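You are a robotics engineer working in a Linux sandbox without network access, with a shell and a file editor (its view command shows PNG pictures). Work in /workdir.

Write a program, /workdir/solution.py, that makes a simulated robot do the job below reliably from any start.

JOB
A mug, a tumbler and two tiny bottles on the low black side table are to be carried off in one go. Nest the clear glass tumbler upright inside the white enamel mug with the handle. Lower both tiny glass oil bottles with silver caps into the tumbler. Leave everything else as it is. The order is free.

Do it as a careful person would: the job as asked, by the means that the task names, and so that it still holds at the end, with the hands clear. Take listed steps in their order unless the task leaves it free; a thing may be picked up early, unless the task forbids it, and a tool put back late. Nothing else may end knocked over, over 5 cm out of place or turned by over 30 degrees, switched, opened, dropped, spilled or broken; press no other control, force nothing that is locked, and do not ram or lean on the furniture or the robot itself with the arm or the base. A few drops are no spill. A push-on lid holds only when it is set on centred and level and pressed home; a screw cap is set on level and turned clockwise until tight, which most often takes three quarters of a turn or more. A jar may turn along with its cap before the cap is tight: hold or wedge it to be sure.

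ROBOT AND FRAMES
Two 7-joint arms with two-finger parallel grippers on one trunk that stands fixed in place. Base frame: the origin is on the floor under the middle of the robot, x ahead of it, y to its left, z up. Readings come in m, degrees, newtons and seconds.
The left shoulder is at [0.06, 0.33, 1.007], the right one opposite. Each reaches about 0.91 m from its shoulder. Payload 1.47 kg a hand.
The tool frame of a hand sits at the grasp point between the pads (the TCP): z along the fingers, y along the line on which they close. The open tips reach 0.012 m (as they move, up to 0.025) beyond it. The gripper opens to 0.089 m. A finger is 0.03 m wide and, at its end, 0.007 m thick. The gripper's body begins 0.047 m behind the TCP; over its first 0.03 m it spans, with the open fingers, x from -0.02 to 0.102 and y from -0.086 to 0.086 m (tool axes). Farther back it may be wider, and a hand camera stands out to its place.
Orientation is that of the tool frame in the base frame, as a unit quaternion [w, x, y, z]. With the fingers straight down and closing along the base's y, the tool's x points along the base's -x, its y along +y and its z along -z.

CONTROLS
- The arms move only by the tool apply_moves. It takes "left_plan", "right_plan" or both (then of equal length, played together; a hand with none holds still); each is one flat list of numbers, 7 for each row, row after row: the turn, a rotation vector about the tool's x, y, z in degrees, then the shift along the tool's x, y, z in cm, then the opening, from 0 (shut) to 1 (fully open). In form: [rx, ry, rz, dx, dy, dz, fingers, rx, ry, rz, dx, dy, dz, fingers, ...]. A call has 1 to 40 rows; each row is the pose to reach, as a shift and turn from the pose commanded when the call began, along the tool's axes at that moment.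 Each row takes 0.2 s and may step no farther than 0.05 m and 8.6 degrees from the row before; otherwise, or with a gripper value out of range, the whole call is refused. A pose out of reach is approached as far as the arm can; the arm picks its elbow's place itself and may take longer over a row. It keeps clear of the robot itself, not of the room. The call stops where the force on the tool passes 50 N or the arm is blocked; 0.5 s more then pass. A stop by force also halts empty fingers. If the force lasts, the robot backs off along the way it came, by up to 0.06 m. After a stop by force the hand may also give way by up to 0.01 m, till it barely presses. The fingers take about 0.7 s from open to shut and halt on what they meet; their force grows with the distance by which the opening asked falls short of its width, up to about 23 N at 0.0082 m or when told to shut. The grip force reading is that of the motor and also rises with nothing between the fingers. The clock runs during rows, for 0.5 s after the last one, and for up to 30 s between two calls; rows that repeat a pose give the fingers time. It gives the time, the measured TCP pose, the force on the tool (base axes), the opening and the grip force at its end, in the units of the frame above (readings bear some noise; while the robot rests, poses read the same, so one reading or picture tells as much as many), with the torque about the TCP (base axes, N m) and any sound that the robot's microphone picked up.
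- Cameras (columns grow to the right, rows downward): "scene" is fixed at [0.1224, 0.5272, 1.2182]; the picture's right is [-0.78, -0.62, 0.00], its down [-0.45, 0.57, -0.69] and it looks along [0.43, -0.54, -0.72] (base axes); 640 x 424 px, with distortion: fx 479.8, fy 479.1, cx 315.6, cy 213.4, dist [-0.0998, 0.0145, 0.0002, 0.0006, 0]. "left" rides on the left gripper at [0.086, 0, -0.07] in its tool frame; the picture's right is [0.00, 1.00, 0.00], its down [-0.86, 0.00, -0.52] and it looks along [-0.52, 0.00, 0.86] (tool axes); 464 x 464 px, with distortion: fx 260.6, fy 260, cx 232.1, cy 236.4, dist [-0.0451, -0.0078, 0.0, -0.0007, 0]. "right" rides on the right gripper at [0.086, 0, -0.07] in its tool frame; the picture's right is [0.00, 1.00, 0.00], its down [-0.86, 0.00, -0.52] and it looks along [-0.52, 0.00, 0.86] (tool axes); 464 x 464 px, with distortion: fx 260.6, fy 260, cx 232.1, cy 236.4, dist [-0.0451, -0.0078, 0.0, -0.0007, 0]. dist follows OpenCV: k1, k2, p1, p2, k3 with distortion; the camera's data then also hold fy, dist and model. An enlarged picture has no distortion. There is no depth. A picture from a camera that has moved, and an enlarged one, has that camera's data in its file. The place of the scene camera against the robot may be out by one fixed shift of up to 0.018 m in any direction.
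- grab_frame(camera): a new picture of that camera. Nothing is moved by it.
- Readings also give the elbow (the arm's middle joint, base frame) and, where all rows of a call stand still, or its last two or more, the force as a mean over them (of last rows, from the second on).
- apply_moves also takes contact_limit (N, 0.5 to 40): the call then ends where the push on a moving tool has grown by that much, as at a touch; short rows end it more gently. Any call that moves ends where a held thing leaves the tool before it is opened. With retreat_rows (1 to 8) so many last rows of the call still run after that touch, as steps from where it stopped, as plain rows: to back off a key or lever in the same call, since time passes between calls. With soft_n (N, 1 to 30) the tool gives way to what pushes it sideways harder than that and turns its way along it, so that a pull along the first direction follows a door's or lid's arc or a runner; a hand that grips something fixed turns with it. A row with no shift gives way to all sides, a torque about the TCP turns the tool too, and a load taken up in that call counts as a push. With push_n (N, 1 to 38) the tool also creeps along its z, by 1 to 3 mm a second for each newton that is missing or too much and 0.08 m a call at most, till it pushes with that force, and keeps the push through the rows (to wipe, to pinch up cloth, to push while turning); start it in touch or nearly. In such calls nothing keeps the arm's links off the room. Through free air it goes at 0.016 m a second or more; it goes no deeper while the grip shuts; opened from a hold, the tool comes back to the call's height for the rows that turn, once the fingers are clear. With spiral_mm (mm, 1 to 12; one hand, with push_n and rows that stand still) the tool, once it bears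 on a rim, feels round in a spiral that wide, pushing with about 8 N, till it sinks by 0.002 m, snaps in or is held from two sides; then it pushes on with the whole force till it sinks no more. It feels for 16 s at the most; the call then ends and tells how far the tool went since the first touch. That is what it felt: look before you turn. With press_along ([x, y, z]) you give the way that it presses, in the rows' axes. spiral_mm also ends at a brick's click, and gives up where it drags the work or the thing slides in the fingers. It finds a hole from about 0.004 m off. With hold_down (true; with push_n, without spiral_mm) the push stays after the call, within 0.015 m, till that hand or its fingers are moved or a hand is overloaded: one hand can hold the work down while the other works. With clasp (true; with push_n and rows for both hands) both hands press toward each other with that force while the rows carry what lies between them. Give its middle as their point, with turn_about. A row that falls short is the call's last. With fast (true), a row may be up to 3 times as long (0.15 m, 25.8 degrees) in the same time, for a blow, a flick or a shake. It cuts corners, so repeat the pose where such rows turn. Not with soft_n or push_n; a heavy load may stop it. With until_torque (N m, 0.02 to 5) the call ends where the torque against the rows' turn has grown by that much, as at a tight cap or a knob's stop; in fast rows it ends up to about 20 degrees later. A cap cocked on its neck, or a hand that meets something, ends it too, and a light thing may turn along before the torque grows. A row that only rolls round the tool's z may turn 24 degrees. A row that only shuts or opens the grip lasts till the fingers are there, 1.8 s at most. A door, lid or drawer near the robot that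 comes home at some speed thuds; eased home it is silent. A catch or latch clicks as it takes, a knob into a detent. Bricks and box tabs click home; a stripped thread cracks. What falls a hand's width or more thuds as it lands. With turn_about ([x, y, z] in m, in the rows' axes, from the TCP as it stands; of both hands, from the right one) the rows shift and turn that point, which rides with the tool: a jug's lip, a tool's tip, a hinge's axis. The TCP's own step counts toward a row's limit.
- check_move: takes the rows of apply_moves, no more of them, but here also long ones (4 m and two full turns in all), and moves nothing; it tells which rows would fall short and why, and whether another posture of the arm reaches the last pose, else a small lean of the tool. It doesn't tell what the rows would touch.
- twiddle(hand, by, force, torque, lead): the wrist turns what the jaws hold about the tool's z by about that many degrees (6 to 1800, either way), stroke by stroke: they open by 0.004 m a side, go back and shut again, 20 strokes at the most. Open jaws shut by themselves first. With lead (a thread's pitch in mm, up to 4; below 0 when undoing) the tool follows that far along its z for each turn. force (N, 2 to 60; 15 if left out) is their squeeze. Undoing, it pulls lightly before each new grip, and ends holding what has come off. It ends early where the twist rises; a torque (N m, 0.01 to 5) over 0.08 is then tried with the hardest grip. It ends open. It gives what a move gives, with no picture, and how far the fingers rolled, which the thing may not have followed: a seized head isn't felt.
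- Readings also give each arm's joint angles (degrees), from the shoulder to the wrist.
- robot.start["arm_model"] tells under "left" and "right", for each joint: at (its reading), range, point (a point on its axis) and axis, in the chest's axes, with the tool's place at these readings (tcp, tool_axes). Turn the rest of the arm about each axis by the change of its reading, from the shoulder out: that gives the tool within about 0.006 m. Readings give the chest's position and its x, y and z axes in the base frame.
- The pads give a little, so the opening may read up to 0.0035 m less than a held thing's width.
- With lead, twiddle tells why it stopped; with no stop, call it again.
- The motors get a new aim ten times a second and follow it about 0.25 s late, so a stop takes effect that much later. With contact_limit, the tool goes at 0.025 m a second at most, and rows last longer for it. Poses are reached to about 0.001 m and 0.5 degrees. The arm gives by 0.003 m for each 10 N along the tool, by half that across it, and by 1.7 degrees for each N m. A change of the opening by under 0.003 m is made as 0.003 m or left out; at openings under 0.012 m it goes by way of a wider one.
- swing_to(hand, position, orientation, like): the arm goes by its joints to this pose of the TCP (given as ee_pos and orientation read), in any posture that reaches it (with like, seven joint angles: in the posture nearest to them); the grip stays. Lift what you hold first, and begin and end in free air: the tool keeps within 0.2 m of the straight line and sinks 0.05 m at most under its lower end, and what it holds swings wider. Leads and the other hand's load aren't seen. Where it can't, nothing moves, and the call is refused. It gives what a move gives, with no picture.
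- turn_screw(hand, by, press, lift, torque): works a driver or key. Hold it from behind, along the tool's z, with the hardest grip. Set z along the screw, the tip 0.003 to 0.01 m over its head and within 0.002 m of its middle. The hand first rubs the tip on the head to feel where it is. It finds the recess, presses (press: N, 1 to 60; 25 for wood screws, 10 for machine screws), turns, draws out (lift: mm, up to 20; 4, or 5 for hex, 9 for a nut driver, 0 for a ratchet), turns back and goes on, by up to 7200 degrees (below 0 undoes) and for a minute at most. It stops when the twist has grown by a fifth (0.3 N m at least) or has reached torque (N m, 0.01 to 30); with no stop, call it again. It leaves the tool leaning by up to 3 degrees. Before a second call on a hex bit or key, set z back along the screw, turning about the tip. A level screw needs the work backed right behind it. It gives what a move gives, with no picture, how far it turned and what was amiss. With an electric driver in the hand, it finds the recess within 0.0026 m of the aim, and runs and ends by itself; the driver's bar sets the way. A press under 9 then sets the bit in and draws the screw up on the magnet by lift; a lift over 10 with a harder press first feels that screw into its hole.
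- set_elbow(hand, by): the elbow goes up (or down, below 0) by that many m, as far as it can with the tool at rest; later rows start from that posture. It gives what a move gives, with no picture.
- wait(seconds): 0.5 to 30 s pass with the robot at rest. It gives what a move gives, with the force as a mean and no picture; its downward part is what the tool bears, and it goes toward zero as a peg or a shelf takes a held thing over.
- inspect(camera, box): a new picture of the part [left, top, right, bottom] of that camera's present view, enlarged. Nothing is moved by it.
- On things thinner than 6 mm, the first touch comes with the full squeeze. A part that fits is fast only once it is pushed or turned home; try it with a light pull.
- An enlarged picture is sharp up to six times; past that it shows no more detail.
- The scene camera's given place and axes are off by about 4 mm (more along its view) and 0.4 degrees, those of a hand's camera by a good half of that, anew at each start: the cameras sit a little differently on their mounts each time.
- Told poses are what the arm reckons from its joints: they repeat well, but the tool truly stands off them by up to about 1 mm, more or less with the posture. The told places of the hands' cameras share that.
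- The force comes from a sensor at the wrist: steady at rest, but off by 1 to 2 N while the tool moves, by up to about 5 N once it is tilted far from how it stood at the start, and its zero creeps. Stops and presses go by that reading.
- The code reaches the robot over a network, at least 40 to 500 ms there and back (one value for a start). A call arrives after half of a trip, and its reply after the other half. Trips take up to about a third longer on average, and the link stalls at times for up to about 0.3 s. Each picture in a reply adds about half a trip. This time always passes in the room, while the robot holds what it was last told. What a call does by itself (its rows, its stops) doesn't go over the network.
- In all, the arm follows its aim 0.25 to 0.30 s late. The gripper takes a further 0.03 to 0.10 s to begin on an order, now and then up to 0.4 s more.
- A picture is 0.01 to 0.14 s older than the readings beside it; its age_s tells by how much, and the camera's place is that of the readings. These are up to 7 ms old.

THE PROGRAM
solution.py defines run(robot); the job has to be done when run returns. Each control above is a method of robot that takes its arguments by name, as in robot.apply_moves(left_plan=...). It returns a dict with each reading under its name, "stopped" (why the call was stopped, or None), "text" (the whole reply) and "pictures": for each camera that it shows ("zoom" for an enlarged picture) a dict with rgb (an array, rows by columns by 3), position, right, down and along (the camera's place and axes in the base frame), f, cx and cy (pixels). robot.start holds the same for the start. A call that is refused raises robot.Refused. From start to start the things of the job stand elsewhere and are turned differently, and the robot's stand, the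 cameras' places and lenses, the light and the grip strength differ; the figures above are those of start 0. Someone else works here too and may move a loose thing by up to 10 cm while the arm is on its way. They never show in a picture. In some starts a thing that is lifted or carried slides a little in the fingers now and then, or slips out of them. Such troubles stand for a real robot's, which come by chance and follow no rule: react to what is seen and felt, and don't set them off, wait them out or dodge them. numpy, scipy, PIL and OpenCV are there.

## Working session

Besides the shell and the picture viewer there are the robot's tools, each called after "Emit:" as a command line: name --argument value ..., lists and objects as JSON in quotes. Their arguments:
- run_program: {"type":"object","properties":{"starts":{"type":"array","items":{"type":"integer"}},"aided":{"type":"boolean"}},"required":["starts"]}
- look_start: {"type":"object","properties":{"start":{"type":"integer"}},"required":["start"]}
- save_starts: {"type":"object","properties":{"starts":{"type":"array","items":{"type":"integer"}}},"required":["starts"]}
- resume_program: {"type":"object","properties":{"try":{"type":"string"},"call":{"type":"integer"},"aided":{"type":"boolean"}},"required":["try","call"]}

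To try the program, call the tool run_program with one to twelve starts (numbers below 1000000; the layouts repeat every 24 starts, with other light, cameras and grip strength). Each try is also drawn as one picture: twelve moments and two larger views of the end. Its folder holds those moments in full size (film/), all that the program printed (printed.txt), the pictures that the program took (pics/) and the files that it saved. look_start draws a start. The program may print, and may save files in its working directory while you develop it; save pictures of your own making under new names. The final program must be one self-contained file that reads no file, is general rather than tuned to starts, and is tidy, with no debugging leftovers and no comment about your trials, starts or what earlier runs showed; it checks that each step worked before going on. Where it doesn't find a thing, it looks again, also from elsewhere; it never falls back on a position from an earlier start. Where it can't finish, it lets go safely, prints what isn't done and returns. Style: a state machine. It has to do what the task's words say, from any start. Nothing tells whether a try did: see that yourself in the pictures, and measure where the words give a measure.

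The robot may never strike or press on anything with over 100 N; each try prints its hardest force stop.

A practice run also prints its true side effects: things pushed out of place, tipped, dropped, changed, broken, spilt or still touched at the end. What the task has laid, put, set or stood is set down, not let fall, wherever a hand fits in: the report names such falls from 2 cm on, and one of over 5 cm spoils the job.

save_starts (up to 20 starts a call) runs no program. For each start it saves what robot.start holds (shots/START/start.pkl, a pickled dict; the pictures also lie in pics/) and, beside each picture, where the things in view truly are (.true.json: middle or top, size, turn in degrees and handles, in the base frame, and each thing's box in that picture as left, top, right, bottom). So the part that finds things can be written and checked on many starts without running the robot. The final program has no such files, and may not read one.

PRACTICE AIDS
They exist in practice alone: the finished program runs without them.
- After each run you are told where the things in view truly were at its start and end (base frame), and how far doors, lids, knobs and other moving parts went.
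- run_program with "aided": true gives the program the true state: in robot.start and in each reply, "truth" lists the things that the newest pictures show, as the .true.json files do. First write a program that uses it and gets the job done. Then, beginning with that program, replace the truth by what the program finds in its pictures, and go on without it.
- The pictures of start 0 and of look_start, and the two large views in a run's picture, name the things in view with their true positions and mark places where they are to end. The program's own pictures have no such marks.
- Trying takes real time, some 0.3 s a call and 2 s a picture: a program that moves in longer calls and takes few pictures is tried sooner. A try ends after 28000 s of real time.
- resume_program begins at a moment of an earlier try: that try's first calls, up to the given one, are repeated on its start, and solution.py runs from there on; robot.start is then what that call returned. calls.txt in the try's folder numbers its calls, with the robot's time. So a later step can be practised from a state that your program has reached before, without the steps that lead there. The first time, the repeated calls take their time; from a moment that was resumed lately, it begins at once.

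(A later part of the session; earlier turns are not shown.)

```bash
cd /workdir; cat src/a_head* src/b_arm* src/c_room*
```

```text
"""Nest the glass tumbler in the enamel mug and lower both tiny oil bottles into the tumbler.

The program is a state machine (class Job). It finds the table and the things on it in its
pictures, calibrates the hand cameras on the fingers, and plans each motion against a model
of the arms and the room. A bottle that cannot be taken from above and brought to the tumbler
by one hand is first stood on a free spot of the table. Lengths are in metres.
"""
import itertools
from dataclasses import dataclass

import cv2
import numpy as np
from scipy import ndimage
from scipy.sparse import coo_matrix
from scipy.sparse.csgraph import dijkstra
from scipy.spatial.transform import Rotation

UP = np.array([0.0, 0.0, 1.0])
FULL_OPEN = 0.0889
MOST_STRETCH = 0.645    # from shoulder to wrist, a little short of the straight arm
LEAST_GAP = 0.002       # to other things, on slow straight moves
SWING_GAP = 0.02        # to other things, while an arm swings by its joints
LOOK_BACK = 0.05        # how far behind a grasp the hand takes its last look
SPINS = 105             # degrees by which a carried thing may be turned, either way

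TABLE_TOP = 0.45
TABLE_SIZE = (0.55, 0.50)


class Trouble(Exception):
    """A step did not work out; the state machine decides what follows."""


# ---------------------------------------------------------------- geometry

def unit(v):
    v = np.asarray(v, float)
    return v / np.linalg.norm(v, axis=-1, keepdims=True)


def heading(degrees):
    a = np.radians(degrees)
    return np.stack([np.cos(a), np.sin(a), np.zeros_like(a)], -1)


def bearing(v):
    return float(np.degrees(np.arctan2(v[1], v[0])))


def at_height(p, z):
    return np.array([p[0], p[1], z], float)


def flat_distance(a, b):
    return np.linalg.norm(np.asarray(a)[..., :2] - np.asarray(b)[..., :2], axis=-1)


def turn(axis, degrees):
    return Rotation.from_rotvec(unit(axis) * np.radians(degrees)).as_matrix()


def angle_between(a, b):
    return np.degrees(Rotation.from_matrix(a.T @ b).magnitude())


def tool_axes(yaw, tilt=0.0):
    """Fingers down with the camera on the side `yaw`, then pointed toward that side by `tilt`."""
    x = heading(yaw)
    axes = np.stack([x, np.cross(-UP, x), -UP], 1)
    return axes @ turn([0, 1, 0], tilt)


@dataclass
class Pose:
    p: np.ndarray
    R: np.ndarray

    def shifted(self, by):
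        return Pose(self.p + by, self.R)

    def backed(self, by):
        """Drawn back along the fingers."""
        return Pose(self.p - by * self.R[:, 2], self.R)

    def to_base(self, local):
        return self.p + np.asarray(local) @ self.R.T

    def to_local(self, points):
        return (np.asarray(points) - self.p) @ self.R

    def carrying(self, local):
        """The pose of something that rides on this frame."""
        return Pose(self.to_base(local.p), self.R @ local.R)


def poses_between(a, b, step, step_degrees):
    """Evenly spaced poses on the straight way from a to b, without a itself."""
    spin = Rotation.from_matrix(a.R.T @ b.R).as_rotvec()
    n = int(max(1, np.ceil(np.linalg.norm(b.p - a.p) / step),
                np.ceil(np.degrees(np.linalg.norm(spin)) / step_degrees)))
    return [Pose(a.p + (b.p - a.p) * k / n, a.R @ Rotation.from_rotvec(spin * k / n).as_matrix())
            for k in range(1, n + 1)]


# ---------------------------------------------------------------- the arms' shape and motion

# Edges (from, to) of an open finger's outline as its camera sees it; y counts from the pad's face.
FINGER_EDGES = np.array([[(0.0124, 0.0109, -0.0213), (0.0124, 0.0109, -0.0083)],
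                         [(0.0124, 0.0062, 0.0137), (0.0124, 0.0025, 0.0137)],
                         [(0.0092, 0.0, 0.0104), (-0.0108, 0.0, 0.0104)],
                         [(-0.0140, 0.0, 0.0064), (-0.0140, 0.0, -0.0216)]])


def tip_reach(opening):
    """How far the finger tips stand beyond the TCP at this opening."""
    return np.sqrt(0.055 ** 2 - (opening / 2 - 0.009) ** 2) - 0.030


def hand_spheres(opening):
    """Spheres (x, y, z, radius in the tool frame) that cover the gripper and its camera."""
    tip, half = tip_reach(opening), opening / 2
    swing = np.arcsin((half - 0.009) / 0.055) + np.radians(33)
    spheres = []
    for side in (-1, 1):
        for x in (-0.0105, 0.0, 0.0105):
            spheres += [(x, side * (half + 0.003 + back / 20), tip - back, 0.004 + back / 25)
                        for back in (0.004, 0.013, 0.023, 0.033)]
        spheres += [(x, side * (half + 0.011), tip - 0.046, 0.010) for x in (-0.008, 0.008)]
        spheres += [(0, side * (half + 0.026), tip - 0.061, 0.012),
                    (0, side * (0.035 + 0.044 * np.sin(swing)), -0.091 + 0.044 * np.cos(swing), 0.012)]
        spheres += [(0, side * 0.030, -0.068, 0.027), (0, side * 0.022, -0.100, 0.035),
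                    (0, side * 0.012, -0.132, 0.040)]
    spheres += [(0, 0, -0.068, 0.027), (-0.040, 0, -0.105, 0.028), (0, -0.044, -0.165, 0.015),
                (0.088, 0, -0.076, 0.022), (0.066, 0, -0.094, 0.012), (0.048, 0, -0.108, 0.012),
                (0, 0, -0.170, 0.041), (0, 0, -0.205, 0.045), (0, 0, -0.245, 0.052)]
    return np.array(spheres)


class Arm:
    """Kinematics of one arm for batches of joint angles (radians), in the base frame."""

    def __init__(self, model, chest):
        self.zero = np.radians(model["at"])
        self.low, self.high = np.radians(model["range"]).T
        self.points = chest.to_base(model["point"])
        self.axes = unit(np.array(model["axis"]) @ chest.R.T)
        self.tcp = chest.to_base(model["tcp"])
        self.tool = Rotation.from_matrix(chest.R @ np.array(model["tool_axes"]).T).as_matrix()
        self.cross = [np.cross(np.eye(3), axis) for axis in self.axes]
        self.shoulder = self.points[1]
        upper, elbow, wrist = self.points[2:5]
        fore = self.axes[4] * ((elbow - wrist) @ self.axes[4])
        links = [(1, self.shoulder + (upper - self.shoulder) * k, 0.080) for k in (0.0, 0.3, 0.6)]
        links += [(3, elbow + self.axes[3] * k, 0.085) for k in (-0.035, 0.035)]
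        links += [(3, wrist + fore * k, 0.062) for k in (0.9, 0.7, 0.55)]
        links += [(4, wrist + fore * k, 0.070) for k in (0.38, 0.2)]
        links += [(4, wrist + self.axes[5] * k, 0.056) for k in (-0.035, 0.0, 0.035)]
        self.link_index = [link[0] for link in links]
        self.link_centres = np.array([link[1] for link in links])
        self.link_radii = np.array([link[2] for link in links])

    def frames(self, q):
        """Rotation and shift of each link against the arm's reference posture."""
        R = np.broadcast_to(np.eye(3), (len(q), 3, 3))
        t = np.zeros((len(q), 3))
        out = []
        for j, K in enumerate(self.cross):
            a = (q[:, j] - self.zero[j])[:, None, None]
            joint = np.eye(3) + np.sin(a) * K + (1 - np.cos(a)) * (K @ K)
            turned = R @ joint
            t = t + R @ self.points[j] - turned @ self.points[j]
            R = turned
            out.append((R, t))
        return out

    def forward(self, q):
        R, t = self.frames(q)[-1]
        return R @ self.tcp + t, R @ self.tool

    def pose(self, q):
        p, R = self.forward(q[None])
        return Pose(p[0], R[0])

    def solve(self, p, R, q, held=None):
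        """Joint angles near q for the tool poses p, R, and whether each pose is reached.
        The joint `held` keeps its angle."""
        q, margin = np.array(q, float), np.radians(4)
        reached, todo = np.zeros(len(q), bool), np.arange(len(q))
        for _ in range(24):
            frames = self.frames(q[todo])
            tcp = frames[-1][0] @ self.tcp + frames[-1][1]
            spin = Rotation.from_matrix(R[todo] @ (frames[-1][0] @ self.tool).transpose(0, 2, 1)).as_rotvec()
            error = np.concatenate([p[todo] - tcp, 0.25 * spin], 1)
            size = np.linalg.norm(error, axis=1)
            axes = np.stack([F @ self.axes[j] * (j != held) for j, (F, _) in enumerate(frames)], 1)
            points = np.stack([F @ self.points[j] + t for j, (F, t) in enumerate(frames)], 1)
            J = np.concatenate([np.cross(axes, tcp[:, None] - points), 0.25 * axes], 2)
            damping = (1e-5 + 0.02 * size)[:, None, None] * np.eye(6)
            step = (J @ np.linalg.solve(J.transpose(0, 2, 1) @ J + damping, error[..., None]))[..., 0]
            step /= np.maximum(1, np.abs(step).max(1, keepdims=True) / 0.4)
            q[todo] = np.clip(q[todo] + step, self.low + margin, self.high - margin)
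            reached[todo] = size < 5e-4
            todo = todo[size >= 5e-4]
            if not len(todo):
                break
        return q, reached & (self.stretch(q) < MOST_STRETCH)

    def stretch(self, q):
        """Distance from the shoulder to the wrist; it is largest with a straight elbow."""
        R, t = self.frames(q)[4]
        return np.linalg.norm(R @ self.points[4] + t - self.shoulder, axis=1)

    def spheres(self, q, on_tool):
        """Centres (n, m, 3) and radii (m) of the links' spheres followed by those on the tool."""
        frames = self.frames(q)
        links = [frames[j][0] @ c + frames[j][1] for j, c in zip(self.link_index, self.link_centres)]
        R, t = frames[-1]
        tool = (self.tcp + on_tool[:, :3] @ self.tool.T) @ R.transpose(0, 2, 1) + t[:, None]
        return (np.concatenate([np.stack(links, 1), tool], 1),
                np.concatenate([self.link_radii, on_tool[:, 3]]))


# ---------------------------------------------------------------- the things and the room

NESTED_FOOT = 0.021     # the nested tumbler's foot over the table
WEDGE = 0.022           # it may bind in the mug up to this far over that seat
NESTED_FEET = NESTED_FOOT + np.linspace(0, WEDGE, 12)
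GLASS_FLOOR = 0.011     # the tumbler's inner floor over its foot
HELD_SPHERE = 0.012


@dataclass(eq=False)
class Thing:
    """A loose thing. `cover` lists upright cylinders (radius, height) that enclose it, `mark` is
    the level circle (radius, height) by which it is seen, and `foot` is where it was last seen."""
    name: str
    cover: tuple
    mark: tuple
    foot = None
    axis = UP       # from its bottom to its top

    @property
    def lying(self):
        return self.axis[2] < 0.5

    @property
    def height(self):
        return max(height for _, height in self.cover)

    @property
    def top(self):
        """The middle of the mark."""
        return self.foot + self.mark[1] * UP

    def within(self, vessel, slack):
        """Whether the foot is inside the vessel, no farther than `slack` from its axis."""
        return (self.foot is not None and vessel.foot is not None
                and flat_distance(self.foot, vessel.foot) < slack and self.foot[2] < vessel.top[2] - 0.03)

    def across(self, points):
        """The level distance of points from the middle of its cover."""
        return flat_distance(points, self.foot)

    def sphere_centres(self):
        """Where spheres of the size HELD_SPHERE stand for the thing while it is held."""
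        round_it = heading(np.arange(0, 360, 45.0)) * (self.cover[0][0] - HELD_SPHERE)
        levels = np.linspace(HELD_SPHERE, self.height - HELD_SPHERE, 3)
        return (self.foot + round_it[:, None] + levels[:, None] * UP).reshape(-1, 3)


class Bottle(Thing):
    """A bottle that has slipped may lie on its side; its foot is then the point under its middle."""
    radius = 0.012

    def __init__(self, name, length, neck, body_grip, cap_grip):
        self.name, self.length = name, length
        self.neck = neck                # the height at which the cap begins
        self.body_grip = body_grip      # the height at which slanted fingers take its body
        self.cap_grip = cap_grip        # the height of the finger tips when they take its cap from above

    @property
    def cover(self):
        if self.lying:
            return ((self.radius + 0.002, 2 * self.radius),)
        return (self.radius, self.neck), (0.008, self.length)

    @property
    def mark(self):
        return (self.length / 2, self.radius) if self.lying else (0.0065, self.length)

    def across(self, points):
        """The cover of a lying bottle is drawn out along its axis."""
        along = np.clip((points - self.foot) @ self.axis, 0.007 - self.length / 2, self.length / 2 - 0.007)
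        return flat_distance(points, self.foot + along[..., None] * self.axis)

    def sphere_centres(self):
        along = np.linspace(-1, 1, 3) * (self.length / 2 - HELD_SPHERE)
        return self.foot + self.height / 2 * UP + along[:, None] * self.axis


def the_things():
    """The things of the job, then the two tall ones that stand in the way."""
    return (Thing("mug", ((0.046, 0.081), (0.078, 0.066)), (0.0435, 0.079)),
            Thing("tumbler", ((0.041, 0.092),), (0.0387, 0.092)),
            Bottle("tall bottle", 0.050, 0.040, 0.030, 0.039),
            Bottle("short bottle", 0.028, 0.022, 0.020, 0.022),
            Thing("tube", ((0.026, 0.06), (0.030, 0.11), (0.033, 0.145), (0.036, 0.183)), (0.023, 0.03)),
            Thing("massager", ((0.048, 0.11), (0.035, 0.135), (0.018, 0.16), (0.012, 0.275)), (0.009, 0.258)))


# Boxes (low corner, high corner) that the arms keep out of, in the table's frame.
FURNITURE = np.array([
    [0.0, 0.0, 0.0, *TABLE_SIZE, TABLE_TOP - 0.012],   # the table, less the room that fingers need
    [0.562, -0.062, 0.0, 1.2, 0.5, 0.737],             # the rack to its right
    [0.588, -0.040, 0.0, 1.2, 0.5, 0.785],             # the mixer on the rack, in three steps
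    [0.588, 0.058, 0.0, 1.2, 0.5, 0.835],
    [0.588, 0.178, 0.0, 1.2, 0.5, 0.925],
    [0.27, 0.275, 0.0, 0.51, 0.5, 0.56],               # the telephone, in two steps
    [0.27, 0.335, 0.0, 0.51, 0.5, 0.69],
    [0.09, 0.335, 0.0, 0.28, 0.5, 0.52],               # the case beside it
    [-0.206, 0.238, 0.0, -0.166, 0.278, 2.0],          # the pole of the floor lamp
    [-2.0, 0.495, 0.0, 2.0, 1.0, 3.0],                 # the wall
])
# The same for the robot's own platform and the feet of its arms, in the base frame.
TRUNK = np.array([[-0.16, -0.48, 0.0, 0.16, 0.48, 0.74],
                  [-0.005, 0.265, 0.0, 0.125, 0.395, 0.88],
                  [-0.005, -0.395, 0.0, 0.125, -0.265, 0.88]])


def outside(*excess):
    """The signed distance to a shape from how far a point exceeds it along each of its axes."""
    return np.sqrt(sum(np.maximum(e, 0) ** 2 for e in excess)) + np.minimum(np.maximum.reduce(excess), 0)


def from_boxes(points, boxes):
    x, y, z = np.moveaxis(points, -1, 0).astype(np.float32, order="C")
    nearest = np.inf
    for box in boxes.tolist():
        excess = [np.maximum(box[k] - c, c - box[k + 3]) for k, c in enumerate((x, y, z))]
        nearest = np.minimum(nearest, outside(*excess))
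    return nearest


class Room:
    """Distances to the furniture, which goes with the table, and to the loose things."""

    def __init__(self, table, things):
        self.table, self.things = table, things

    def distance(self, points, ignore=()):
        """A large thing that has not been seen may stand anywhere on the table."""
        unseen = [[0, 0, 0, *TABLE_SIZE, TABLE_TOP + thing.height] for thing in self.things
                  if thing.foot is None and not isinstance(thing, Bottle)]
        nearest = np.minimum(from_boxes(self.table.to_local(points), np.vstack([FURNITURE, *unseen])),
                             from_boxes(points, TRUNK))
        for thing in self.things:
            if thing.foot is not None and thing not in ignore:
                across = thing.across(points)
                for radius, height in thing.cover:
                    nearest = np.minimum(nearest, outside(across - radius, points[..., 2] - thing.foot[2] - height))
        return nearest

    def space(self, points, things):
        """How far places on the table are from the fixed things on and beside it and from these loose ones."""
        loose = [thing.across(points) - thing.cover[0][0] for thing in things if thing.foot is not None]
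        return np.minimum.reduce([from_boxes(self.table.to_local(points), FURNITURE[1:]), *loose])

    def from_edge(self, points):
        """How far points lie inside the outline of the table."""
        local = self.table.to_local(points)[..., :2]
        return np.minimum(local, TABLE_SIZE - local).min(-1)

    def on_table(self, x, y):
        return self.table.to_base([x, y, TABLE_TOP])
```

```bash
cd /workdir; cat src/e_view* src/f_table* src/g_cues*
```

```text
# ---------------------------------------------------------------- pictures

class View:
    """One picture from a hand's camera, with the pose that the tool had."""

    def __init__(self, picture, hand):
        self.rgb = np.asarray(picture["rgb"], np.float32)
        self.focal = np.array([picture["f"], picture.get("fy", picture["f"])])
        self.centre = np.array([picture["cx"], picture["cy"]])
        self.dist = np.array(picture.get("dist", np.zeros(5)), float)
        self.hand, self.tool = hand, hand.pose
        self.light = np.log(self.rgb.mean(2) + 12.0)
        self.visible = self._not_behind_gripper()

    @property
    def camera(self):
        return self.tool.carrying(self.hand.camera)

    def pixels(self, points):
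        return self.project(self.camera.to_local(points))

    def project(self, local):
        depth = np.maximum(local[..., 2], 1e-3)
        x, y = local[..., 0] / depth, local[..., 1] / depth
        k1, k2, p1, p2, _ = self.dist
        r = np.minimum(x * x + y * y, 2.5)
        gain = 1 + k1 * r + k2 * r * r
        bent = [x * gain + 2 * p1 * x * y + p2 * (r + 2 * x * x),
                y * gain + p1 * (r + 2 * y * y) + 2 * p2 * x * y]
        return np.stack(bent, -1) * self.focal + self.centre

    def _not_behind_gripper(self):
        mask = np.ones(self.light.shape, np.uint8)
        tip, half = tip_reach(self.hand.opening) + 0.002, self.hand.opening / 2
        parts = [[(x, y, z) for x in (-0.024, 0.026) for y in (-0.06, 0.06) for z in (-0.046, -0.08)]]
        finger = [(half - 0.002, tip), (half + 0.010, tip), (half + 0.012, tip - 0.035), (half - 0.002, tip - 0.06)]
        joint = [(half, tip - 0.036), (half + 0.018, tip - 0.036), (half + 0.042, tip - 0.066), (half, tip - 0.066)]
        parts += [[(x, side * y, z) for x in (-0.018, 0.018) for y, z in shape]
                  for shape in (finger, joint) for side in (-1, 1)]
        for part in parts:
            corners = np.clip(self.pixels(self.tool.to_base(part)), -4000, 4000).astype(np.int32)
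            cv2.fillConvexPoly(mask, cv2.convexHull(corners), 0)
        return mask.astype(np.float32)

    def tint(self, *weights):
        """A weighted sum of the logarithms of red, green and blue."""
        return np.log(self.rgb + 12.0) @ np.float32(weights)

    def sample(self, image, points):
        """An image's values at a grid of points, and 1 or 0 for whether those are in sight."""
        px = np.clip(self.pixels(points), -50, 5000)
        return read(image, px), np.float32(read(self.visible, px, cv2.BORDER_CONSTANT) > 0.99)

    def around(self, image, patch, z, groups):
        """An image's values at groups of level offsets from every cell of a patch at height z: for each
        group an array (offsets, rows, columns), and lastly one that tells where the last group is in sight."""
        values, seen = self.sample(image, patch.widened(np.linalg.norm(groups, axis=-1).max()).at(z))
        values = cv2.GaussianBlur(values, (0, 0), 0.00025 / patch.cell)
        middles = (np.array(values.shape[::-1]) - 1) / 2 + (groups @ patch.frame.R)[..., :2] / patch.cell

        def shifted(layer, group):
            return np.array([cv2.getRectSubPix(layer, patch.size, tuple(middle)) for middle in group])

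        return [shifted(values, group) for group in middles] + [shifted(seen, middles[-1])]

    def rings(self, image, patch, z, radii, count=48):
        """The same for circles round the cells."""
        return self.around(image, patch, z, np.multiply.outer(radii, heading(np.arange(count) * 360 / count)))


class Patch:
    """A level grid of points; pictures are resampled on it, so level circles look round."""

    def __init__(self, frame, low, high, cell):
        self.frame, self.low, self.high, self.cell = frame, np.array(low, float), np.array(high, float), cell
        u, v = np.meshgrid(*(np.arange(a, b + cell / 2, cell) for a, b in zip(low, high)))
        self.flat = frame.to_base(np.stack([u, v, np.zeros_like(u)], -1))
        self.size = u.shape[::-1]

    @classmethod
    def around(cls, point, half, cell):
        return cls(Pose(at_height(point, 0), np.eye(3)), (-half, -half), (half, half), cell)

    def widened(self, by):
        by = (by // self.cell + 2) * self.cell
        return Patch(self.frame, self.low - by, self.high + by, self.cell)

    def at(self, z):
        return self.flat + z * UP

    def read(self, layer, points):
        """A map on this grid, read at a grid of points."""
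        return read(layer, (self.frame.to_local(points)[..., :2] - self.low) / self.cell)

    def best(self, scores, z):
        """The highest value of a map on this grid, and its point at height z."""
        cell = np.unravel_index(scores.argmax(), scores.shape)
        return float(scores[cell]), self.flat[cell] + z * UP

    def best_of(self, maps, z):
        """The same for a stack of maps, and which of them it is in."""
        layer = maps.max((1, 2)).argmax()
        return (*self.best(maps[layer], z), layer)

    def peaks(self, scores, z, apart, count):
        """Several high values of a map that lie well apart, with their points, the highest first."""
        found = [self.best(scores, z)]
        while len(found) < count:
            scores = np.where(flat_distance(self.flat, found[-1][1]) > apart, scores, -np.inf)
            found.append(self.best(scores, z))
        return found


def read(image, pixels, border=cv2.BORDER_REPLICATE):
    return cv2.remap(np.float32(image), np.float32(pixels), None, cv2.INTER_LINEAR, borderMode=border)


def squash(value, knee):
    """Limit a contrast to between -1 and 1, so that a few strong edges cannot outvote a whole shape."""
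    return value / (np.abs(value) + knee)


def calibrate(hand, views):
    """Correct the camera's place on the hand so that the open fingers lie where its pictures show them."""
    lens = views[0]
    ends = np.concatenate([(FINGER_EDGES + [0, FULL_OPEN / 2, 0]) * [1, side, 1] for side in (1, -1)])
    ends[len(FINGER_EDGES):] = ends[len(FINGER_EDGES):, ::-1].copy()
    points = hand.camera.to_local(np.linspace(ends[:, 0], ends[:, 1], 9))
    along = unit(lens.project(points[-1]) - lens.project(points[0]))
    smooth = cv2.GaussianBlur(np.mean([view.rgb.mean(2) for view in views], 0), (0, 0), 1.0)
    outward = np.tile(along[:, ::-1] * [-1, 1], (len(points), 1))
    cube = np.array(list(itertools.product(np.linspace(-1, 1, 21), repeat=3))) * [1, 1, 1.6]
    shift = np.zeros(3)
    for span in (0.008, 0.0012, 0.0003):
        shifts = shift + span * cube
        px = lens.project(points.reshape(-1, 3) - shifts[:, None])
        fit = squash(read(smooth, px + outward) - read(smooth, px - outward), 30).mean(1)
        shift = shifts[fit.argmax()]
    if fit.max() < 0.12:
        raise Trouble(f"the {hand.name} camera does not make out its fingers")
    hand.camera = Pose(hand.camera.to_base(shift), hand.camera.R)


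# ---------------------------------------------------------------- finding the table

def table_maps(views, patch):
    """For each cell at the table's height: the two components of a sharp step toward lighter ground, and
    how much lighter than the dark table top it is. Views count the more, the steeper they look down."""
    points = patch.at(TABLE_TOP)
    total, weights = np.zeros_like(points) + [0, 0, 0.025], 0.05
    for view in views:
        light, seen = view.sample(view.light, points)
        weight = seen * unit(view.camera.p - points)[..., 2] ** 4
        if weight.max() > 0.13:
            slope = np.dstack(np.gradient(cv2.GaussianBlur(light, (0, 0), 1.0))[::-1])
            slope /= np.linalg.norm(slope, axis=2, keepdims=True) + 0.05
            lighter = np.clip(2 * (light - np.percentile(light[weight > 0.13], 15)) - 0.3, 0, 1)
            total += weight[..., None] * np.dstack([slope - cv2.GaussianBlur(slope, (0, 0), 4.0), lighter])
            weights = weights + weight[..., None]
    return total / weights


def table_fits(views, guess, span, twists, cell):
    """Frames of the table (origin under its front left corner, x along its front) within `span` of a guess,
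    each with how well it sets a dark top against lighter ground: (fit, frame), the best first."""
    (width, depth), band = TABLE_SIZE, 0.048
    border = span + band + np.radians(twists.max()) * (0.6 + span)
    ground = Patch(guess, (-border, -border), (width + border, depth + border), cell)
    maps, size = table_maps(views, ground), round(2 * span / cell) + 1

    def mean(layer, x, y, across, deep):
        """For each place of the corner, the mean of a layer over a rectangle in the table's frame."""
        means = cv2.blur(layer, (int(across / cell) + 1, int(deep / cell) + 1), anchor=(0, 0))
        return means[round((y + band) / cell):, round((x + band) / cell):][:size, :size]

    fits = []
    for twist in twists:
        spin = turn(UP, twist)
        corners = Patch(Pose(guess.p, spin @ guess.R), (-span, -span), (span, span), cell)
        area = Patch(corners.frame, corners.low - band, corners.high + TABLE_SIZE + band, cell)
        rightward, backward, lighter = cv2.split(ground.read(maps, area.flat) @ np.float32(spin))
        front, rear = 0.7 * width, 0.4 * width      # as far as these edges stand free
        edges = mean(backward, 0, depth, rear, 0) / 2 - mean(backward, 0, 0, front, 0) - mean(rightward, 0, 0, 0, depth)
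        bands = (mean(lighter, 0, -band, front, band) - mean(lighter, 0, 0, front, band)
                 + mean(lighter, -band, 0, band, depth) - mean(lighter, 0, 0, band, depth)
                 + (mean(lighter, 0, depth, rear, band) - mean(lighter, 0, depth - band, rear, band)) / 2)
        fit = edges + (bands - mean(lighter, 0, 0, width, depth / 2)) / 2
        fits += [(value, Pose(corner, corners.frame.R)) for value, corner in corners.peaks(fit, 0, 0.06, 2)]
    return sorted(fits, key=lambda pair: -pair[0])


# ---------------------------------------------------------------- what the things look like
# Each cue tells, for the cells of a patch, how much a view looks like a thing's mark at height z.

def blue_rim(view, patch, z):
    inner, on, outer, seen = view.rings(view.tint(-0.5, -0.5, 1), patch, z, (0.040, 0.043, 0.046))
    return (seen * squash(on - (inner + outer) / 2 - 0.3 * np.abs(inner - outer), 0.08)).mean(0)


def glass_line(view, patch, z):
    """From afar, the tumbler's rim is one dark line. The map is widened, as views differ on its place."""
    inner, on, outer, seen = view.rings(view.light, patch, z, (0.0367, 0.0397, 0.0427))
    line = (seen * squash((inner + outer) / 2 - on - 0.15 * np.abs(inner - outer), 0.03)).mean(0)
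    return cv2.GaussianBlur(np.maximum(ndimage.maximum_filter(line, 5) - 0.2, 0), (0, 0), 1.0)


def glass_edges(view, patch, z):
    """From near, the rim shows both edges of the wall."""
    *circles, seen = view.rings(view.light, patch, z, (0.0371, 0.0379, 0.0397, 0.0405))
    return (seen * squash(np.abs(np.subtract(circles[::2], circles[1::2])), 0.06)).mean((0, 1))


def cap_spot(view, patch, z):
    """From afar, a cap is a light spot with little else that is light around it."""
    *circles, seen = view.rings(view.light, patch, z, (0.0038, 0.010, 0.015), 16)
    inner, middle, outer = np.sort(circles, 1)
    return seen.min(0) * np.maximum(squash(inner[1] - np.maximum(middle[-6], outer[-2]), 0.3), 0)


def cap_edge(view, patch, z):
    inner, outer, seen = view.rings(view.light, patch, z, (0.0059, 0.0075))
    return (seen * squash(inner - outer, 0.5)).mean(0)


def along_bottle(view, patch, z, bottle, yaws, points):
    """The light at points (from its bottom toward its cap, sideways) of a lying bottle, for each cell
    that its middle may be on and each way that it may point; and lastly where they are in sight."""
    points = np.pad(points, ((0, 0), (0, 1))) - [bottle.length / 2, 0, 0]
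    *light, seen = view.around(view.light, patch, z, np.stack([points @ turn(UP, yaw).T for yaw in yaws], 1))
    return np.array(light), seen


def lying_blur(view, patch, z, bottle, yaws):
    """From afar, a lying bottle is a faintly light body with a small bright cap at one end."""
    edges = np.array([(along, side * bottle.radius) for along in np.linspace(0.004, bottle.neck - 0.007, 3)
                      for side in (-1, 1)] + [(0, 0)])
    outward = 0.003 * np.array([(0, -1), (0, 1)] * 3 + [(-1, 0)])
    round_cap = np.vstack([0.002 * heading([90, -90]), 0.0125 * heading(np.arange(0, 360, 22.5))])[:, :2]
    points = np.vstack([edges - outward, edges + outward, round_cap + [(bottle.neck + bottle.length) / 2, 0]])
    light, seen = along_bottle(view, patch, z, bottle, yaws, points)
    inner, outer, on, beside = np.split(light, [7, 14, 16])
    body = np.sort(squash(inner - outer, 0.15), 0)[:4].mean(0)
    cap = squash(on.mean(0) - np.maximum(np.sort(beside, 0)[-2], inner.mean(0)), 0.3)
    return seen * np.sqrt(np.maximum(body, 0) * np.maximum(cap, 0))


def lying_edges(view, patch, z, bottle, yaws):
    """From near, the sides of its body and of its cap are straight edges, lighter or darker than the
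    ground, and the cap outshines the body."""
    sides = [(along, bottle.radius) for along in np.linspace(0.001, 0.77 * bottle.neck, 6)]
    sides += [(along, 0.0073) for along in np.linspace(bottle.neck + 0.002, bottle.length - 0.001, 3)]
    points = [(along, side * (off + step)) for step in (-0.0008, 0.0008) for along, off in sides for side in (-1, 1)]
    light, seen = along_bottle(view, patch, z, bottle, yaws, points)
    inner, outer = light.reshape(2, len(sides), 2, *seen.shape)
    steps = squash(inner - outer, 0.1)
    body, cap = (np.abs(part.mean(0)) - part.std(0) for part in np.split(steps, [6]))
    points = [((bottle.neck + bottle.length) / 2, side) for side in (-0.003, 0, 0.003)]
    points += itertools.product(np.linspace(0.003, 0.7 * bottle.neck, 3), (-0.005, 0.005))
    on_cap, on_body = np.split(along_bottle(view, patch, z, bottle, yaws, points)[0], [3])
    shine = np.clip(2 * squash(on_cap.mean(0) - np.sort(on_body, 0)[-2], 0.15), 0, 1)
    return seen * shine * (0.7 * body.min(0) + 0.3 * cap.mean(0))


def wooden_knob(view, patch, z):
    tan = view.tint(1.5, 0, -1)
    inner, outer, _ = view.rings(tan, patch, z, (0.005, 0.02), 12)
    spot = np.maximum(squash(inner.min(0) - np.sort(outer, 0)[-4], 0.3), 0) - 0.15
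    return cv2.GaussianBlur(spot * view.sample(tan, patch.at(z))[1], (0, 0), 0.003 / patch.cell)


def lighter_than_table(views, patch, z):
    """For each view, how much lighter than the table top it is toward the cells at height z (NaN out of sight)."""
    layers = []
    for view in views:
        top, in_sight = view.sample(view.light, patch.at(TABLE_TOP))
        if in_sight.any():
            light, seen = view.sample(view.light, patch.at(z))
            layers.append(np.where(seen > 0, light - np.percentile(top[in_sight > 0], 30), np.nan))
    return np.array(layers)


def white_column(views, patch, heights):
    """How much of the vertical over each cell is light from every side."""
    layers = np.clip([lighter_than_table(views, patch, z) / 0.7 for z in heights], 0, 1)
    share = (np.nansum(layers, 1) / (np.isfinite(layers).sum(1) + 0.5)).mean(0)
    return cv2.GaussianBlur(share ** 4, (0, 0), 0.008 / patch.cell)
```

```bash
cd /workdir; cat src/h_hand* src/i_plan* src/j_sight*
```

```text
# ---------------------------------------------------------------- moving one hand

CREEP_STEP = 0.0007
LIGHT_TOUCH = 0.6       # newtons


class Hand:
    """One arm with its gripper and camera: the latest readings and the plain moves."""

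    def __init__(self, name, robot, readings):
        self.name, self.robot, self.readings = name, robot, readings
        chest = Pose(np.array(readings["chest position"]), np.array(readings["chest axes"]).T)
        self.arm = Arm(readings["arm_model"][name], chest)
        self.asked = self.opening
        picture, tool = readings["pictures"][name], self.pose
        axes = Rotation.from_matrix(np.stack([picture[axis] for axis in ("right", "down", "along")], 1)).as_matrix()
        self.camera = Pose(tool.to_local(picture["position"]), tool.R.T @ axes)     # in the tool's frame
        self.first_view = View(picture, self)
        self.load = None

    @property
    def pose(self):
        quaternion = np.roll(self.readings[self.name + "_orientation"], -1)
        return Pose(np.array(self.readings[self.name + "_ee_pos"]), Rotation.from_quat(quaternion).as_matrix())

    @property
    def joints(self):
        return np.radians(self.readings[self.name + "_joint angles"])

    @property
    def opening(self):
        return self.readings[self.name + "_opening"]

    def call(self, control, **arguments):
        try:
            reply = control(**arguments)
        except self.robot.Refused as refusal:
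            raise Trouble(f"the robot refused a move: {refusal}") from None
        self.readings.update(reply)
        return reply

    def follow(self, poses, **limits):
        """Play the poses as rows. Returns why the robot stopped short, or None."""
        fingers = float(np.clip(self.asked / FULL_OPEN, 0, 1))
        for first in range(0, len(poses), 40):
            here, rows = self.pose, []
            for pose in poses[first:first + 40]:
                spin = Rotation.from_matrix(here.R.T @ pose.R).as_rotvec(degrees=True)
                rows += [*spin.tolist(), *(100 * here.to_local(pose.p)).tolist(), fingers]
            stopped = self.call(self.robot.apply_moves, **{self.name + "_plan": rows}, **limits)["stopped"]
            if self.load and ("left the tool" in (stopped or "") or self.opening < self.load.opening - 0.004):
                lost, self.load = self.load, None
                raise Trouble(f"the {lost.thing.name} slipped out of the fingers")
            if stopped:
                return stopped
        return None

    def travel(self, poses):
        """Go through poses in free air."""
        stopped = self.follow(poses)
        if stopped:
            raise Trouble(f"the {self.name} hand was stopped: {stopped}")

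    def move(self, goal, step=0.02):
        self.travel(poses_between(self.pose, goal, step, 7))

    def settle(self, goal):
        """Go to a pose and take out what is left of the error."""
        for _ in range(3):
            self.move(goal)
            if np.linalg.norm(self.pose.p - goal.p) < 0.0005:
                break

    def feel(self, goal, step, newtons):
        """Go straight toward a pose until something is touched; tells whether it was. A moving
        tool reads stray forces, so a stop only counts if it comes again at the same place."""
        stops = []
        while self.follow(poses_between(self.pose, goal, step, 2), contact_limit=newtons):
            if any(np.linalg.norm(self.pose.p - stop) < 0.002 for stop in stops):
                return True
            stops.append(self.pose.p)
        return False

    def weigh(self, sink=0.0):
        """Sink a little, stand still and tell the mean upward force on the tool."""
        self.travel([self.pose.shifted(-sink * UP)] * 3)
        return self.readings[self.name + "_mean force"][2]

    def creep(self, lowest, free):
        """Sink in tiny steps to a height, or to the lightest touch; tells whether there was one.
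        `free` is what the tool weighs in the air."""
        for _ in range(round((self.pose.p[2] - lowest) / CREEP_STEP)):
            if self.weigh(CREEP_STEP) > free + LIGHT_TOUCH:
                return True
        return False

    def swing(self, joints):
        goal = self.arm.pose(joints)
        stopped = self.call(self.robot.swing_to, hand=self.name, position=goal.p.tolist(),
                            orientation=np.roll(Rotation.from_matrix(goal.R).as_quat(), 1).tolist(),
                            like=np.degrees(joints).tolist())["stopped"]
        if stopped:
            raise Trouble(f"the {self.name} arm was stopped: {stopped}")

    def set_fingers(self, opening):
        if abs(opening - self.asked) > 0.001:
            self.asked = opening
            self.travel([self.pose] * 2)

    def wide_view(self):
        return View(self.call(self.robot.grab_frame, camera=self.name)["pictures"][self.name], self)

    def close_view(self, point, half):
        """An enlarged picture of what lies within `half` of a point."""
        lens, local = self.first_view, self.pose.carrying(self.camera).to_local(point)
        size = np.array(lens.light.shape[::-1])
        reach = np.clip(half * lens.focal[0] * np.linalg.norm(local) / local[2] ** 2, size[0] / 12, size.min() / 2)
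        middle = np.clip(lens.project(local), reach, size - reach)
        box = np.concatenate([middle - reach, middle + reach]).round().astype(int).tolist()
        return View(self.call(self.robot.inspect, camera=self.name, box=box)["pictures"]["zoom"], self)


# ---------------------------------------------------------------- planning

class Planner:
    """Finds postures and ways for a hand that keep clear of the room and of the other arm.
    A `shape` is the list of spheres on the tool; `ignore` names things that it may touch."""

    def __init__(self, room):
        self.room = room
        self.random = np.random.default_rng(0)

    def gaps(self, hand, joints, shape, ignore=(), other=None):
        """For each posture, the least distance to the room and, if it is given, to the other arm."""
        centres, radii = hand.arm.spheres(joints, shape)
        distance = self.room.distance(centres, ignore)
        if other:
            theirs, sizes = other.arm.spheres(other.joints[None], hand_spheres(other.opening))
            for centre, size in zip(theirs[0][sizes > 0.011], sizes[sizes > 0.011]):
                distance = np.minimum(distance, np.linalg.norm(centres - centre, axis=-1) - size - 0.03)
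        return (distance - radii).min(1)

    def postures(self, hand, p, R, shape, ignore=(), swivel=0.0):
        """Elbow-up postures for the poses p, R with the third joint at `swivel`, and their gaps
        (-inf where a pose is out of reach)."""
        arm = hand.arm
        seeds = np.tile([0.0, 1.0, swivel, 1.9, 0, 0.2, 0], (len(p), 1))
        now, wanted = (tcp - 0.25 * axes[:, :, 2] - arm.shoulder for tcp, axes in (arm.forward(seeds), (p, R)))
        seeds[:, 0] = (np.arctan2(wanted[:, 1], wanted[:, 0]) - np.arctan2(now[:, 1], now[:, 0])) * arm.axes[0][2]
        spin = Rotation.from_matrix(arm.forward(seeds)[1].transpose(0, 2, 1) @ R).as_quat(canonical=True)
        seeds[:, 6] = 2 * np.arctan2(spin[:, 2], spin[:, 3]) * np.sign(arm.axes[6] @ arm.tool[:, 2])
        joints, reached = arm.solve(p, R, seeds, held=2)
        gap = np.full(len(p), -np.inf)
        gap[reached] = self.gaps(hand, joints[reached], shape, ignore)
        return joints, gap

    def straight(self, hand, joints, shift, shape, ignore):
        """Shift the tool from each posture. Returns the postures at the end, the least gaps on the
        way and the gaps at the end."""
        p, R = hand.arm.forward(joints)
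        least = np.full(len(p), np.inf)
        for share in (1 / 3, 2 / 3, 1):
            joints, reached = hand.arm.solve(p + share * shift, R, joints, held=2)
            last = np.where(reached, self.gaps(hand, joints, shape, ignore), -np.inf)
            least = np.minimum(least, last)
        return joints, least, last

    def ways_out(self, hand, joints, shape, ignore=()):
        """From each posture, the best straight shift into air free enough for a swing. Returns the
        postures at the ends and the least gaps on the ways (-inf where there is none)."""
        ends, gap, merit = joints.copy(), np.full(len(joints), -np.inf), np.full(len(joints), -np.inf)
        for shift in 0.07 * np.vstack([UP, UP + heading(np.arange(0, 360, 45.0))]):
            todo = np.flatnonzero(merit < 1.5 * SWING_GAP)
            if len(todo):
                there, least, last = self.straight(hand, joints[todo], shift, shape, ignore)
                rating = np.where(last > SWING_GAP, least + 0.1 * last, -np.inf)
                better = rating > merit[todo]
                chosen = todo[better]
                ends[chosen], gap[chosen], merit[chosen] = there[better], least[better], rating[better]
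        return ends, gap

    def approaches(self, hand, poses, shape, ignore=(), swivel=0.0):
        """Rate the ways to the poses from free air; each ends along the fingers. Returns their
        merits (-inf where there is none) and the postures in which they begin."""
        p, R = np.array([pose.p for pose in poses]), np.array([pose.R for pose in poses])
        joints, gap = self.postures(hand, p, R, shape, ignore, swivel)
        strain = (np.maximum(hand.arm.stretch(joints) - 0.62, 0) / 5
                  + np.maximum(np.abs(joints[:, [4, 6]]) - np.radians([90, 110]), 0).sum(1) / 100)
        live = np.flatnonzero(gap > LEAST_GAP)
        if len(live):
            behind, near, _ = self.straight(hand, joints[live], -LOOK_BACK * R[live, :, 2], shape, ignore)
            joints[live], far = self.ways_out(hand, behind, shape, ignore)
            gap[live] = np.minimum(gap[live], np.minimum(near, far))
        return np.where(gap > LEAST_GAP, np.minimum(gap, SWING_GAP) - strain, -np.inf), joints

    def swing_way(self, hand, goal, other):
        """Postures that take the empty hand to `goal` along straight lines in joint space, or None."""
        start, shape = hand.joints, hand_spheres(hand.opening)

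        def least_gap(a, b, steps=24):
            joints = (a + (b - a) * np.linspace(0, 1, steps)[:, None, None]).reshape(-1, 7)
            return self.gaps(hand, joints, shape, other=other).reshape(steps, -1).min(0)

        needed = min(SWING_GAP, least_gap(start, goal, 2)[0] - 0.002)
        if least_gap(start, goal)[0] > needed:
            return [goal]
        for spread in (0.15, 0.25, 0.4, 0.4, 0.6, 0.6):
            vias = start + (goal - start) * self.random.random((150, 1))
            vias += spread * self.random.normal(size=vias.shape) * [1, 1, 0.3, 1, 0.3, 0.7, 1]
            vias = np.clip(vias, hand.arm.low + 0.2, hand.arm.high - 0.2)
            roomy = (hand.arm.stretch(vias) < MOST_STRETCH) & (least_gap(vias, vias, 1) > 1.5 * SWING_GAP)
            firsts, seconds = (vias[roomy & (least_gap(end, vias) > needed)] for end in (start, goal))
            ways = np.array([(start, a, b, goal) for a in firsts for b in seconds])
            if len(ways):
                length = np.linalg.norm(np.diff(ways, axis=1), axis=2).sum(1)
                ways = ways[np.argsort(length)[::1 + len(ways) // 200]]
                clear = ways[least_gap(ways[:, 1], ways[:, 2]) > needed]
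                if len(clear):
                    return list(clear[0, 1:])
        return None

    def margins(self, hand, joints, gap):
        """The gaps, but no more than what is left of the arm's reach."""
        return np.minimum(gap, MOST_STRETCH - hand.arm.stretch(joints) + LEAST_GAP)

    def follow(self, hand, joints, poses, shape, ignore):
        """The least margin that the arm keeps on its way from this posture through the poses."""
        way = [joints]
        for pose in poses:
            solved, reached = hand.arm.solve(pose.p[None], pose.R[None], way[-1][None], held=2)
            if not reached[0]:
                return -np.inf
            way.append(solved[0])
        way = np.array(way[1:])
        return self.margins(hand, way, self.gaps(hand, way, shape, ignore)).min()

    def level_way(self, hand, start, joints, goals, merits, shape, load):
        """A way over the table to one of the goals that only shifts level and turns about the
        vertical, so that what is held stays upright. Returns its poses and its least margin."""
        cell, spins = 0.0125, np.arange(-SPINS, SPINS + 1, 15.0)
        table, ignore = self.room.table, (load.thing,)
        ends = table.to_local([pose.p for pose in [start, *goals]])
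        xs, ys = (np.arange(ends[0, k] % cell, ends[:, k].max() + 0.05, cell) for k in (0, 1))
        S, X, Y = np.meshgrid(spins, xs[xs > ends[:, 0].min() - 0.05], ys, indexing="ij")
        p = table.to_base(np.column_stack([X.ravel(), Y.ravel(), np.full(X.size, ends[0, 2])]))
        R = Rotation.from_rotvec(S.reshape(-1, 1) * UP, degrees=True).as_matrix() @ start.R
        postures, gap = self.postures(hand, p, R, shape, ignore, joints[2])
        gap = np.minimum(self.margins(hand, postures, gap), self.room.from_edge(p + R @ load.offset) - 0.018)

        def node(pose):
            spin = bearing((pose.R @ start.R.T)[:, 0])
            return np.argmin(flat_distance(p, pose.p) + np.abs(S.ravel() - spin))

        first = node(start)
        gap[first] = max(gap[first], LEAST_GAP)
        graph = grid_graph(S.shape, 1 + (0.015 / np.clip(gap, 1e-4, 0.03)) ** 2, gap > 0, postures)
        cost, before = dijkstra(graph, directed=False, indices=first, return_predecessors=True)
        rating = merits - 2e-5 * cost[[node(goal) for goal in goals]]
        for k in np.argsort(-rating)[:min(4, np.isfinite(rating).sum())]:
            nodes = [node(goals[k])]
            while nodes[0] != first:
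                nodes.insert(0, before[nodes[0]])
            track = ndimage.convolve1d(np.column_stack([p[nodes], S.ravel()[nodes]]), [0.15, 0.7, 0.15], axis=0)
            way = [start]
            for pose in [Pose(row[:3], turn(UP, row[3]) @ start.R) for row in track[1:-1]] + [goals[k]]:
                way += poses_between(way[-1], pose, 0.022, 7.6)
            margin = self.follow(hand, joints, way[1:], shape, ignore)
            if margin > 0:
                return way[1:], margin
        return None, -np.inf


def grid_graph(size, toll, free, postures):
    """The graph that joins the free cells of a 3-D grid to neighbours with a like posture."""
    index = np.arange(len(toll)).reshape(size)
    edges = []
    for step in itertools.product((-1, 0, 1), repeat=3):
        if step > (0, 0, 0):
            a, b = (index[tuple(slice(max(-way * d, 0), n - max(way * d, 0)) for d, n in zip(step, size))].ravel()
                    for way in (1, -1))
            change = np.abs(postures[a] - postures[b]).max(1)
            keep = free[a] & free[b] & (change < 0.6)
            weight = (np.linalg.norm(step) + change) * (toll[a] + toll[b])
            edges.append((weight[keep], a[keep], b[keep]))
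    weight, a, b = map(np.concatenate, zip(*edges))
    return coo_matrix((weight, (a, b)), (len(toll), len(toll))).tocsr()


# ---------------------------------------------------------------- keeping track of the things

class Sight:
    """Keeps the room up to date from the pictures that the hands take."""

    def __init__(self, hands, room):
        self.hands, self.room = hands, room
        self.mug, self.tumbler, *self.bottles, self.tube, self.massager = room.things
        self.first_views = [hand.first_view for hand in hands]      # kept until the first survey
        self.bare = None            # a patch and, on it, the distance to anything that lies on the table
        self.guesses = []           # (bottle, place) where the last survey hints at a lying bottle

    def find_table(self, views):
        self.first_views += views
        within_reach = Pose(np.array([0.3, 0.15, 0.0]), turn(UP, -45))
        fits = table_fits(self.first_views, within_reach, 0.4, np.linspace(-30, 30, 51), 0.004)
        best, table = fits[0]
        rival = next(fit for fit, frame in fits if flat_distance(frame.p, table.p) > 0.06)
        if best < max(0.45, 1.12 * rival):
            raise Trouble("the table cannot be made out")
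        self.room.table = table

    def find_things(self, views):
        if self.first_views:
            views = self.first_views + views
            for hand in self.hands:
                calibrate(hand, [view for view in views if view.hand is hand])
            self.room.table = table_fits(views, self.room.table, 0.03, np.linspace(-3, 3, 25), 0.0015)[0][1]
            self.first_views = []
        fine, medium, coarse = (Patch(self.room.table, (0, 0), (TABLE_SIZE[0], 0.33), cell)
                                for cell in (0.00125, 0.002, 0.003))
        self.find_obstacles(views, coarse)
        self.find_vessels(views, fine)
        self.find_standing_bottles(views, fine)
        self.guess_lying_bottles(views, medium)

    def find_obstacles(self, views, patch):
        column = white_column(views, patch, TABLE_TOP + np.linspace(0.02, 0.14, 5))
        knob = sum(wooden_knob(view, patch, TABLE_TOP + self.massager.mark[1]) for view in views)
        for thing, scores, least in ((self.tube, column, 0.62), (self.massager, knob, 0.9)):
            score, foot = patch.best(scores, TABLE_TOP)
            if score > least:
                thing.foot = foot
            elif thing.foot is None:
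                raise Trouble(f"the {thing.name} is not seen")
        cluttered = (lighter_than_table(views, patch, TABLE_TOP + 0.005) < 0.35).mean(0) < 0.15
        self.bare = patch, ndimage.distance_transform_edt(~cluttered) * patch.cell

    def find_vessels(self, views, patch):
        """A tumbler that is not on the table may be in the mug, which only a close look can tell."""
        mug, tumbler = self.mug, self.tumbler
        score, foot = patch.best(sum(blue_rim(view, patch, TABLE_TOP + mug.mark[1]) for view in views), TABLE_TOP)
        if score < 0.2:
            raise Trouble("the mug is not seen")
        self.move_mug(foot)
        free = self.room.space(patch.flat, (mug, self.tube, self.massager)) > 0.025
        rims = sum(glass_line(view, patch, TABLE_TOP + tumbler.mark[1]) for view in views)
        score, foot = patch.best(rims * free, TABLE_TOP)
        tumbler.foot = foot if score > 0.3 else mug.foot + NESTED_FOOT * UP

    def find_standing_bottles(self, views, patch):
        """A cap also shows, more weakly, at the height of the other one, so the strongest go first."""
        free = (self.room.space(patch.flat, ()) > 0.005) & (flat_distance(patch.flat, self.mug.foot) > 0.09)
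        found = []
        for bottle in self.bottles:
            spots = sum(cap_spot(view, patch, TABLE_TOP + bottle.length) for view in views)
            found += [(*peak, bottle) for peak in patch.peaks(spots * free, TABLE_TOP, 0.02, 2)]
            if not bottle.within(self.tumbler, 0.035):
                bottle.foot = None
        taken = {}
        for score, foot, bottle in sorted(found, key=lambda entry: -entry[0]):
            alone = all(flat_distance(foot, other) > 0.02 for other in taken.values())
            if score > 1.5 and alone and bottle not in taken:
                taken[bottle] = bottle.foot = foot
                bottle.axis = UP

    def guess_lying_bottles(self, views, patch):
        self.guesses = []
        for bottle in (bottle for bottle in self.bottles if bottle.foot is None):
            maps = sum(lying_blur(view, patch, TABLE_TOP + bottle.radius, bottle, range(0, 360, 15)) for view in views)
            free = self.room.space(patch.flat, (self.mug, self.tumbler)) > 0.008
            peaks = patch.peaks(maps.max(0) * free, TABLE_TOP, 0.03, 3)
            self.guesses += [(bottle, foot) for score, foot in peaks if score > 0.9]

    def nested(self):
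        return self.tumbler.within(self.mug, 0.008)

    def move_mug(self, foot):
        """What is in the mug goes with it."""
        for thing in (self.tumbler, *self.bottles):
            if thing.within(self.mug, 0.035):
                thing.foot = thing.foot + foot - self.mug.foot
        self.mug.foot = foot

    def confirm(self, hand, thing):
        """Take a close look at a thing and correct its place. Tells whether it is about where it was."""
        if thing.lying:
            return self.look_for_lying(hand, thing, thing.foot)
        view = hand.close_view(thing.top, thing.mark[0] + 0.025)
        patch = Patch.around(thing.foot, 0.013, 0.0004)
        cue, least = {self.mug: (blue_rim, 0.3), self.tumbler: (glass_edges, 0.2)}.get(thing, (cap_edge, 0.25))
        rises = NESTED_FEET if thing is self.tumbler and self.nested() else [0.0]
        maps = np.array([cue(view, patch, TABLE_TOP + rise + thing.mark[1]) for rise in rises])
        score, foot, layer = patch.best_of(maps - np.median(maps), TABLE_TOP)
        if score < least or flat_distance(foot, thing.foot) > 0.012:
            return False
        thing.foot = foot + rises[layer] * UP
        return True

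    def look_for_lying(self, hand, bottle, place, span=0.013, least=0.33):
        """Whether the bottle lies within `span` of a place, clear of the other one; if so, note how."""
        view = hand.close_view(place + bottle.radius * UP, span + bottle.length / 2 + 0.01)
        patch, yaws = Patch.around(place, span, 0.0005), np.arange(0, 360, 3)
        other = [thing for thing in self.bottles if thing is not bottle]
        free = (flat_distance(patch.flat, place) < span) & (self.room.space(patch.flat, other) > 0.005)
        maps = lying_edges(view, patch, place[2] + bottle.radius, bottle, yaws)
        score, foot, layer = patch.best_of(maps * free, place[2])
        if score > least:
            bottle.foot, bottle.axis = foot, heading(yaws[layer])
        return score > least

    def find_mug_again(self, hand):
        patch = Patch.around(self.mug.foot, 0.13, 0.00125)
        score, foot = patch.best(blue_rim(hand.wide_view(), patch, self.mug.top[2]), TABLE_TOP)
        if score > 0.14:
            self.move_mug(foot)
        return score > 0.14

    def look_into(self, hand):
        """From straight above, find the bottles that are or may be in the tumbler. One that was held on
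        its side until well below the rim may lean there in any way, and counts even if its shape is unclear."""
        floor = self.tumbler.foot + GLASS_FLOOR * UP
        patch = Patch.around(floor, 0.027, 0.0004)
        scores = cap_edge(hand.close_view(self.tumbler.top, 0.05), patch, floor[2] + 0.04)
        scores *= flat_distance(patch.flat, floor) < 0.027
        caps = [foot for score, foot in patch.peaks(scores, floor[2], 0.015, 2) if score > 0.24]
        inside = [bottle for bottle in self.bottles if bottle.within(self.tumbler, 0.035)]
        lost = [bottle for bottle in self.bottles if bottle.foot is None]
        for bottle in sorted(inside, key=lambda bottle: bottle.lying) + lost:
            if caps:
                caps.sort(key=lambda foot: flat_distance(foot, bottle.foot) if bottle in inside else 0)
                bottle.foot, bottle.axis = caps.pop(0), UP
            elif not self.look_for_lying(hand, bottle, floor, 0.036 - bottle.length / 2, 0.44):
                if bottle in inside and not bottle.lying:
                    bottle.foot = None

    def bare_around(self, spots):
        """The distances from spots on the table to anything that lay there at the last survey."""
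        patch, distance = self.bare
        return patch.read(distance, spots[None])[0]
```

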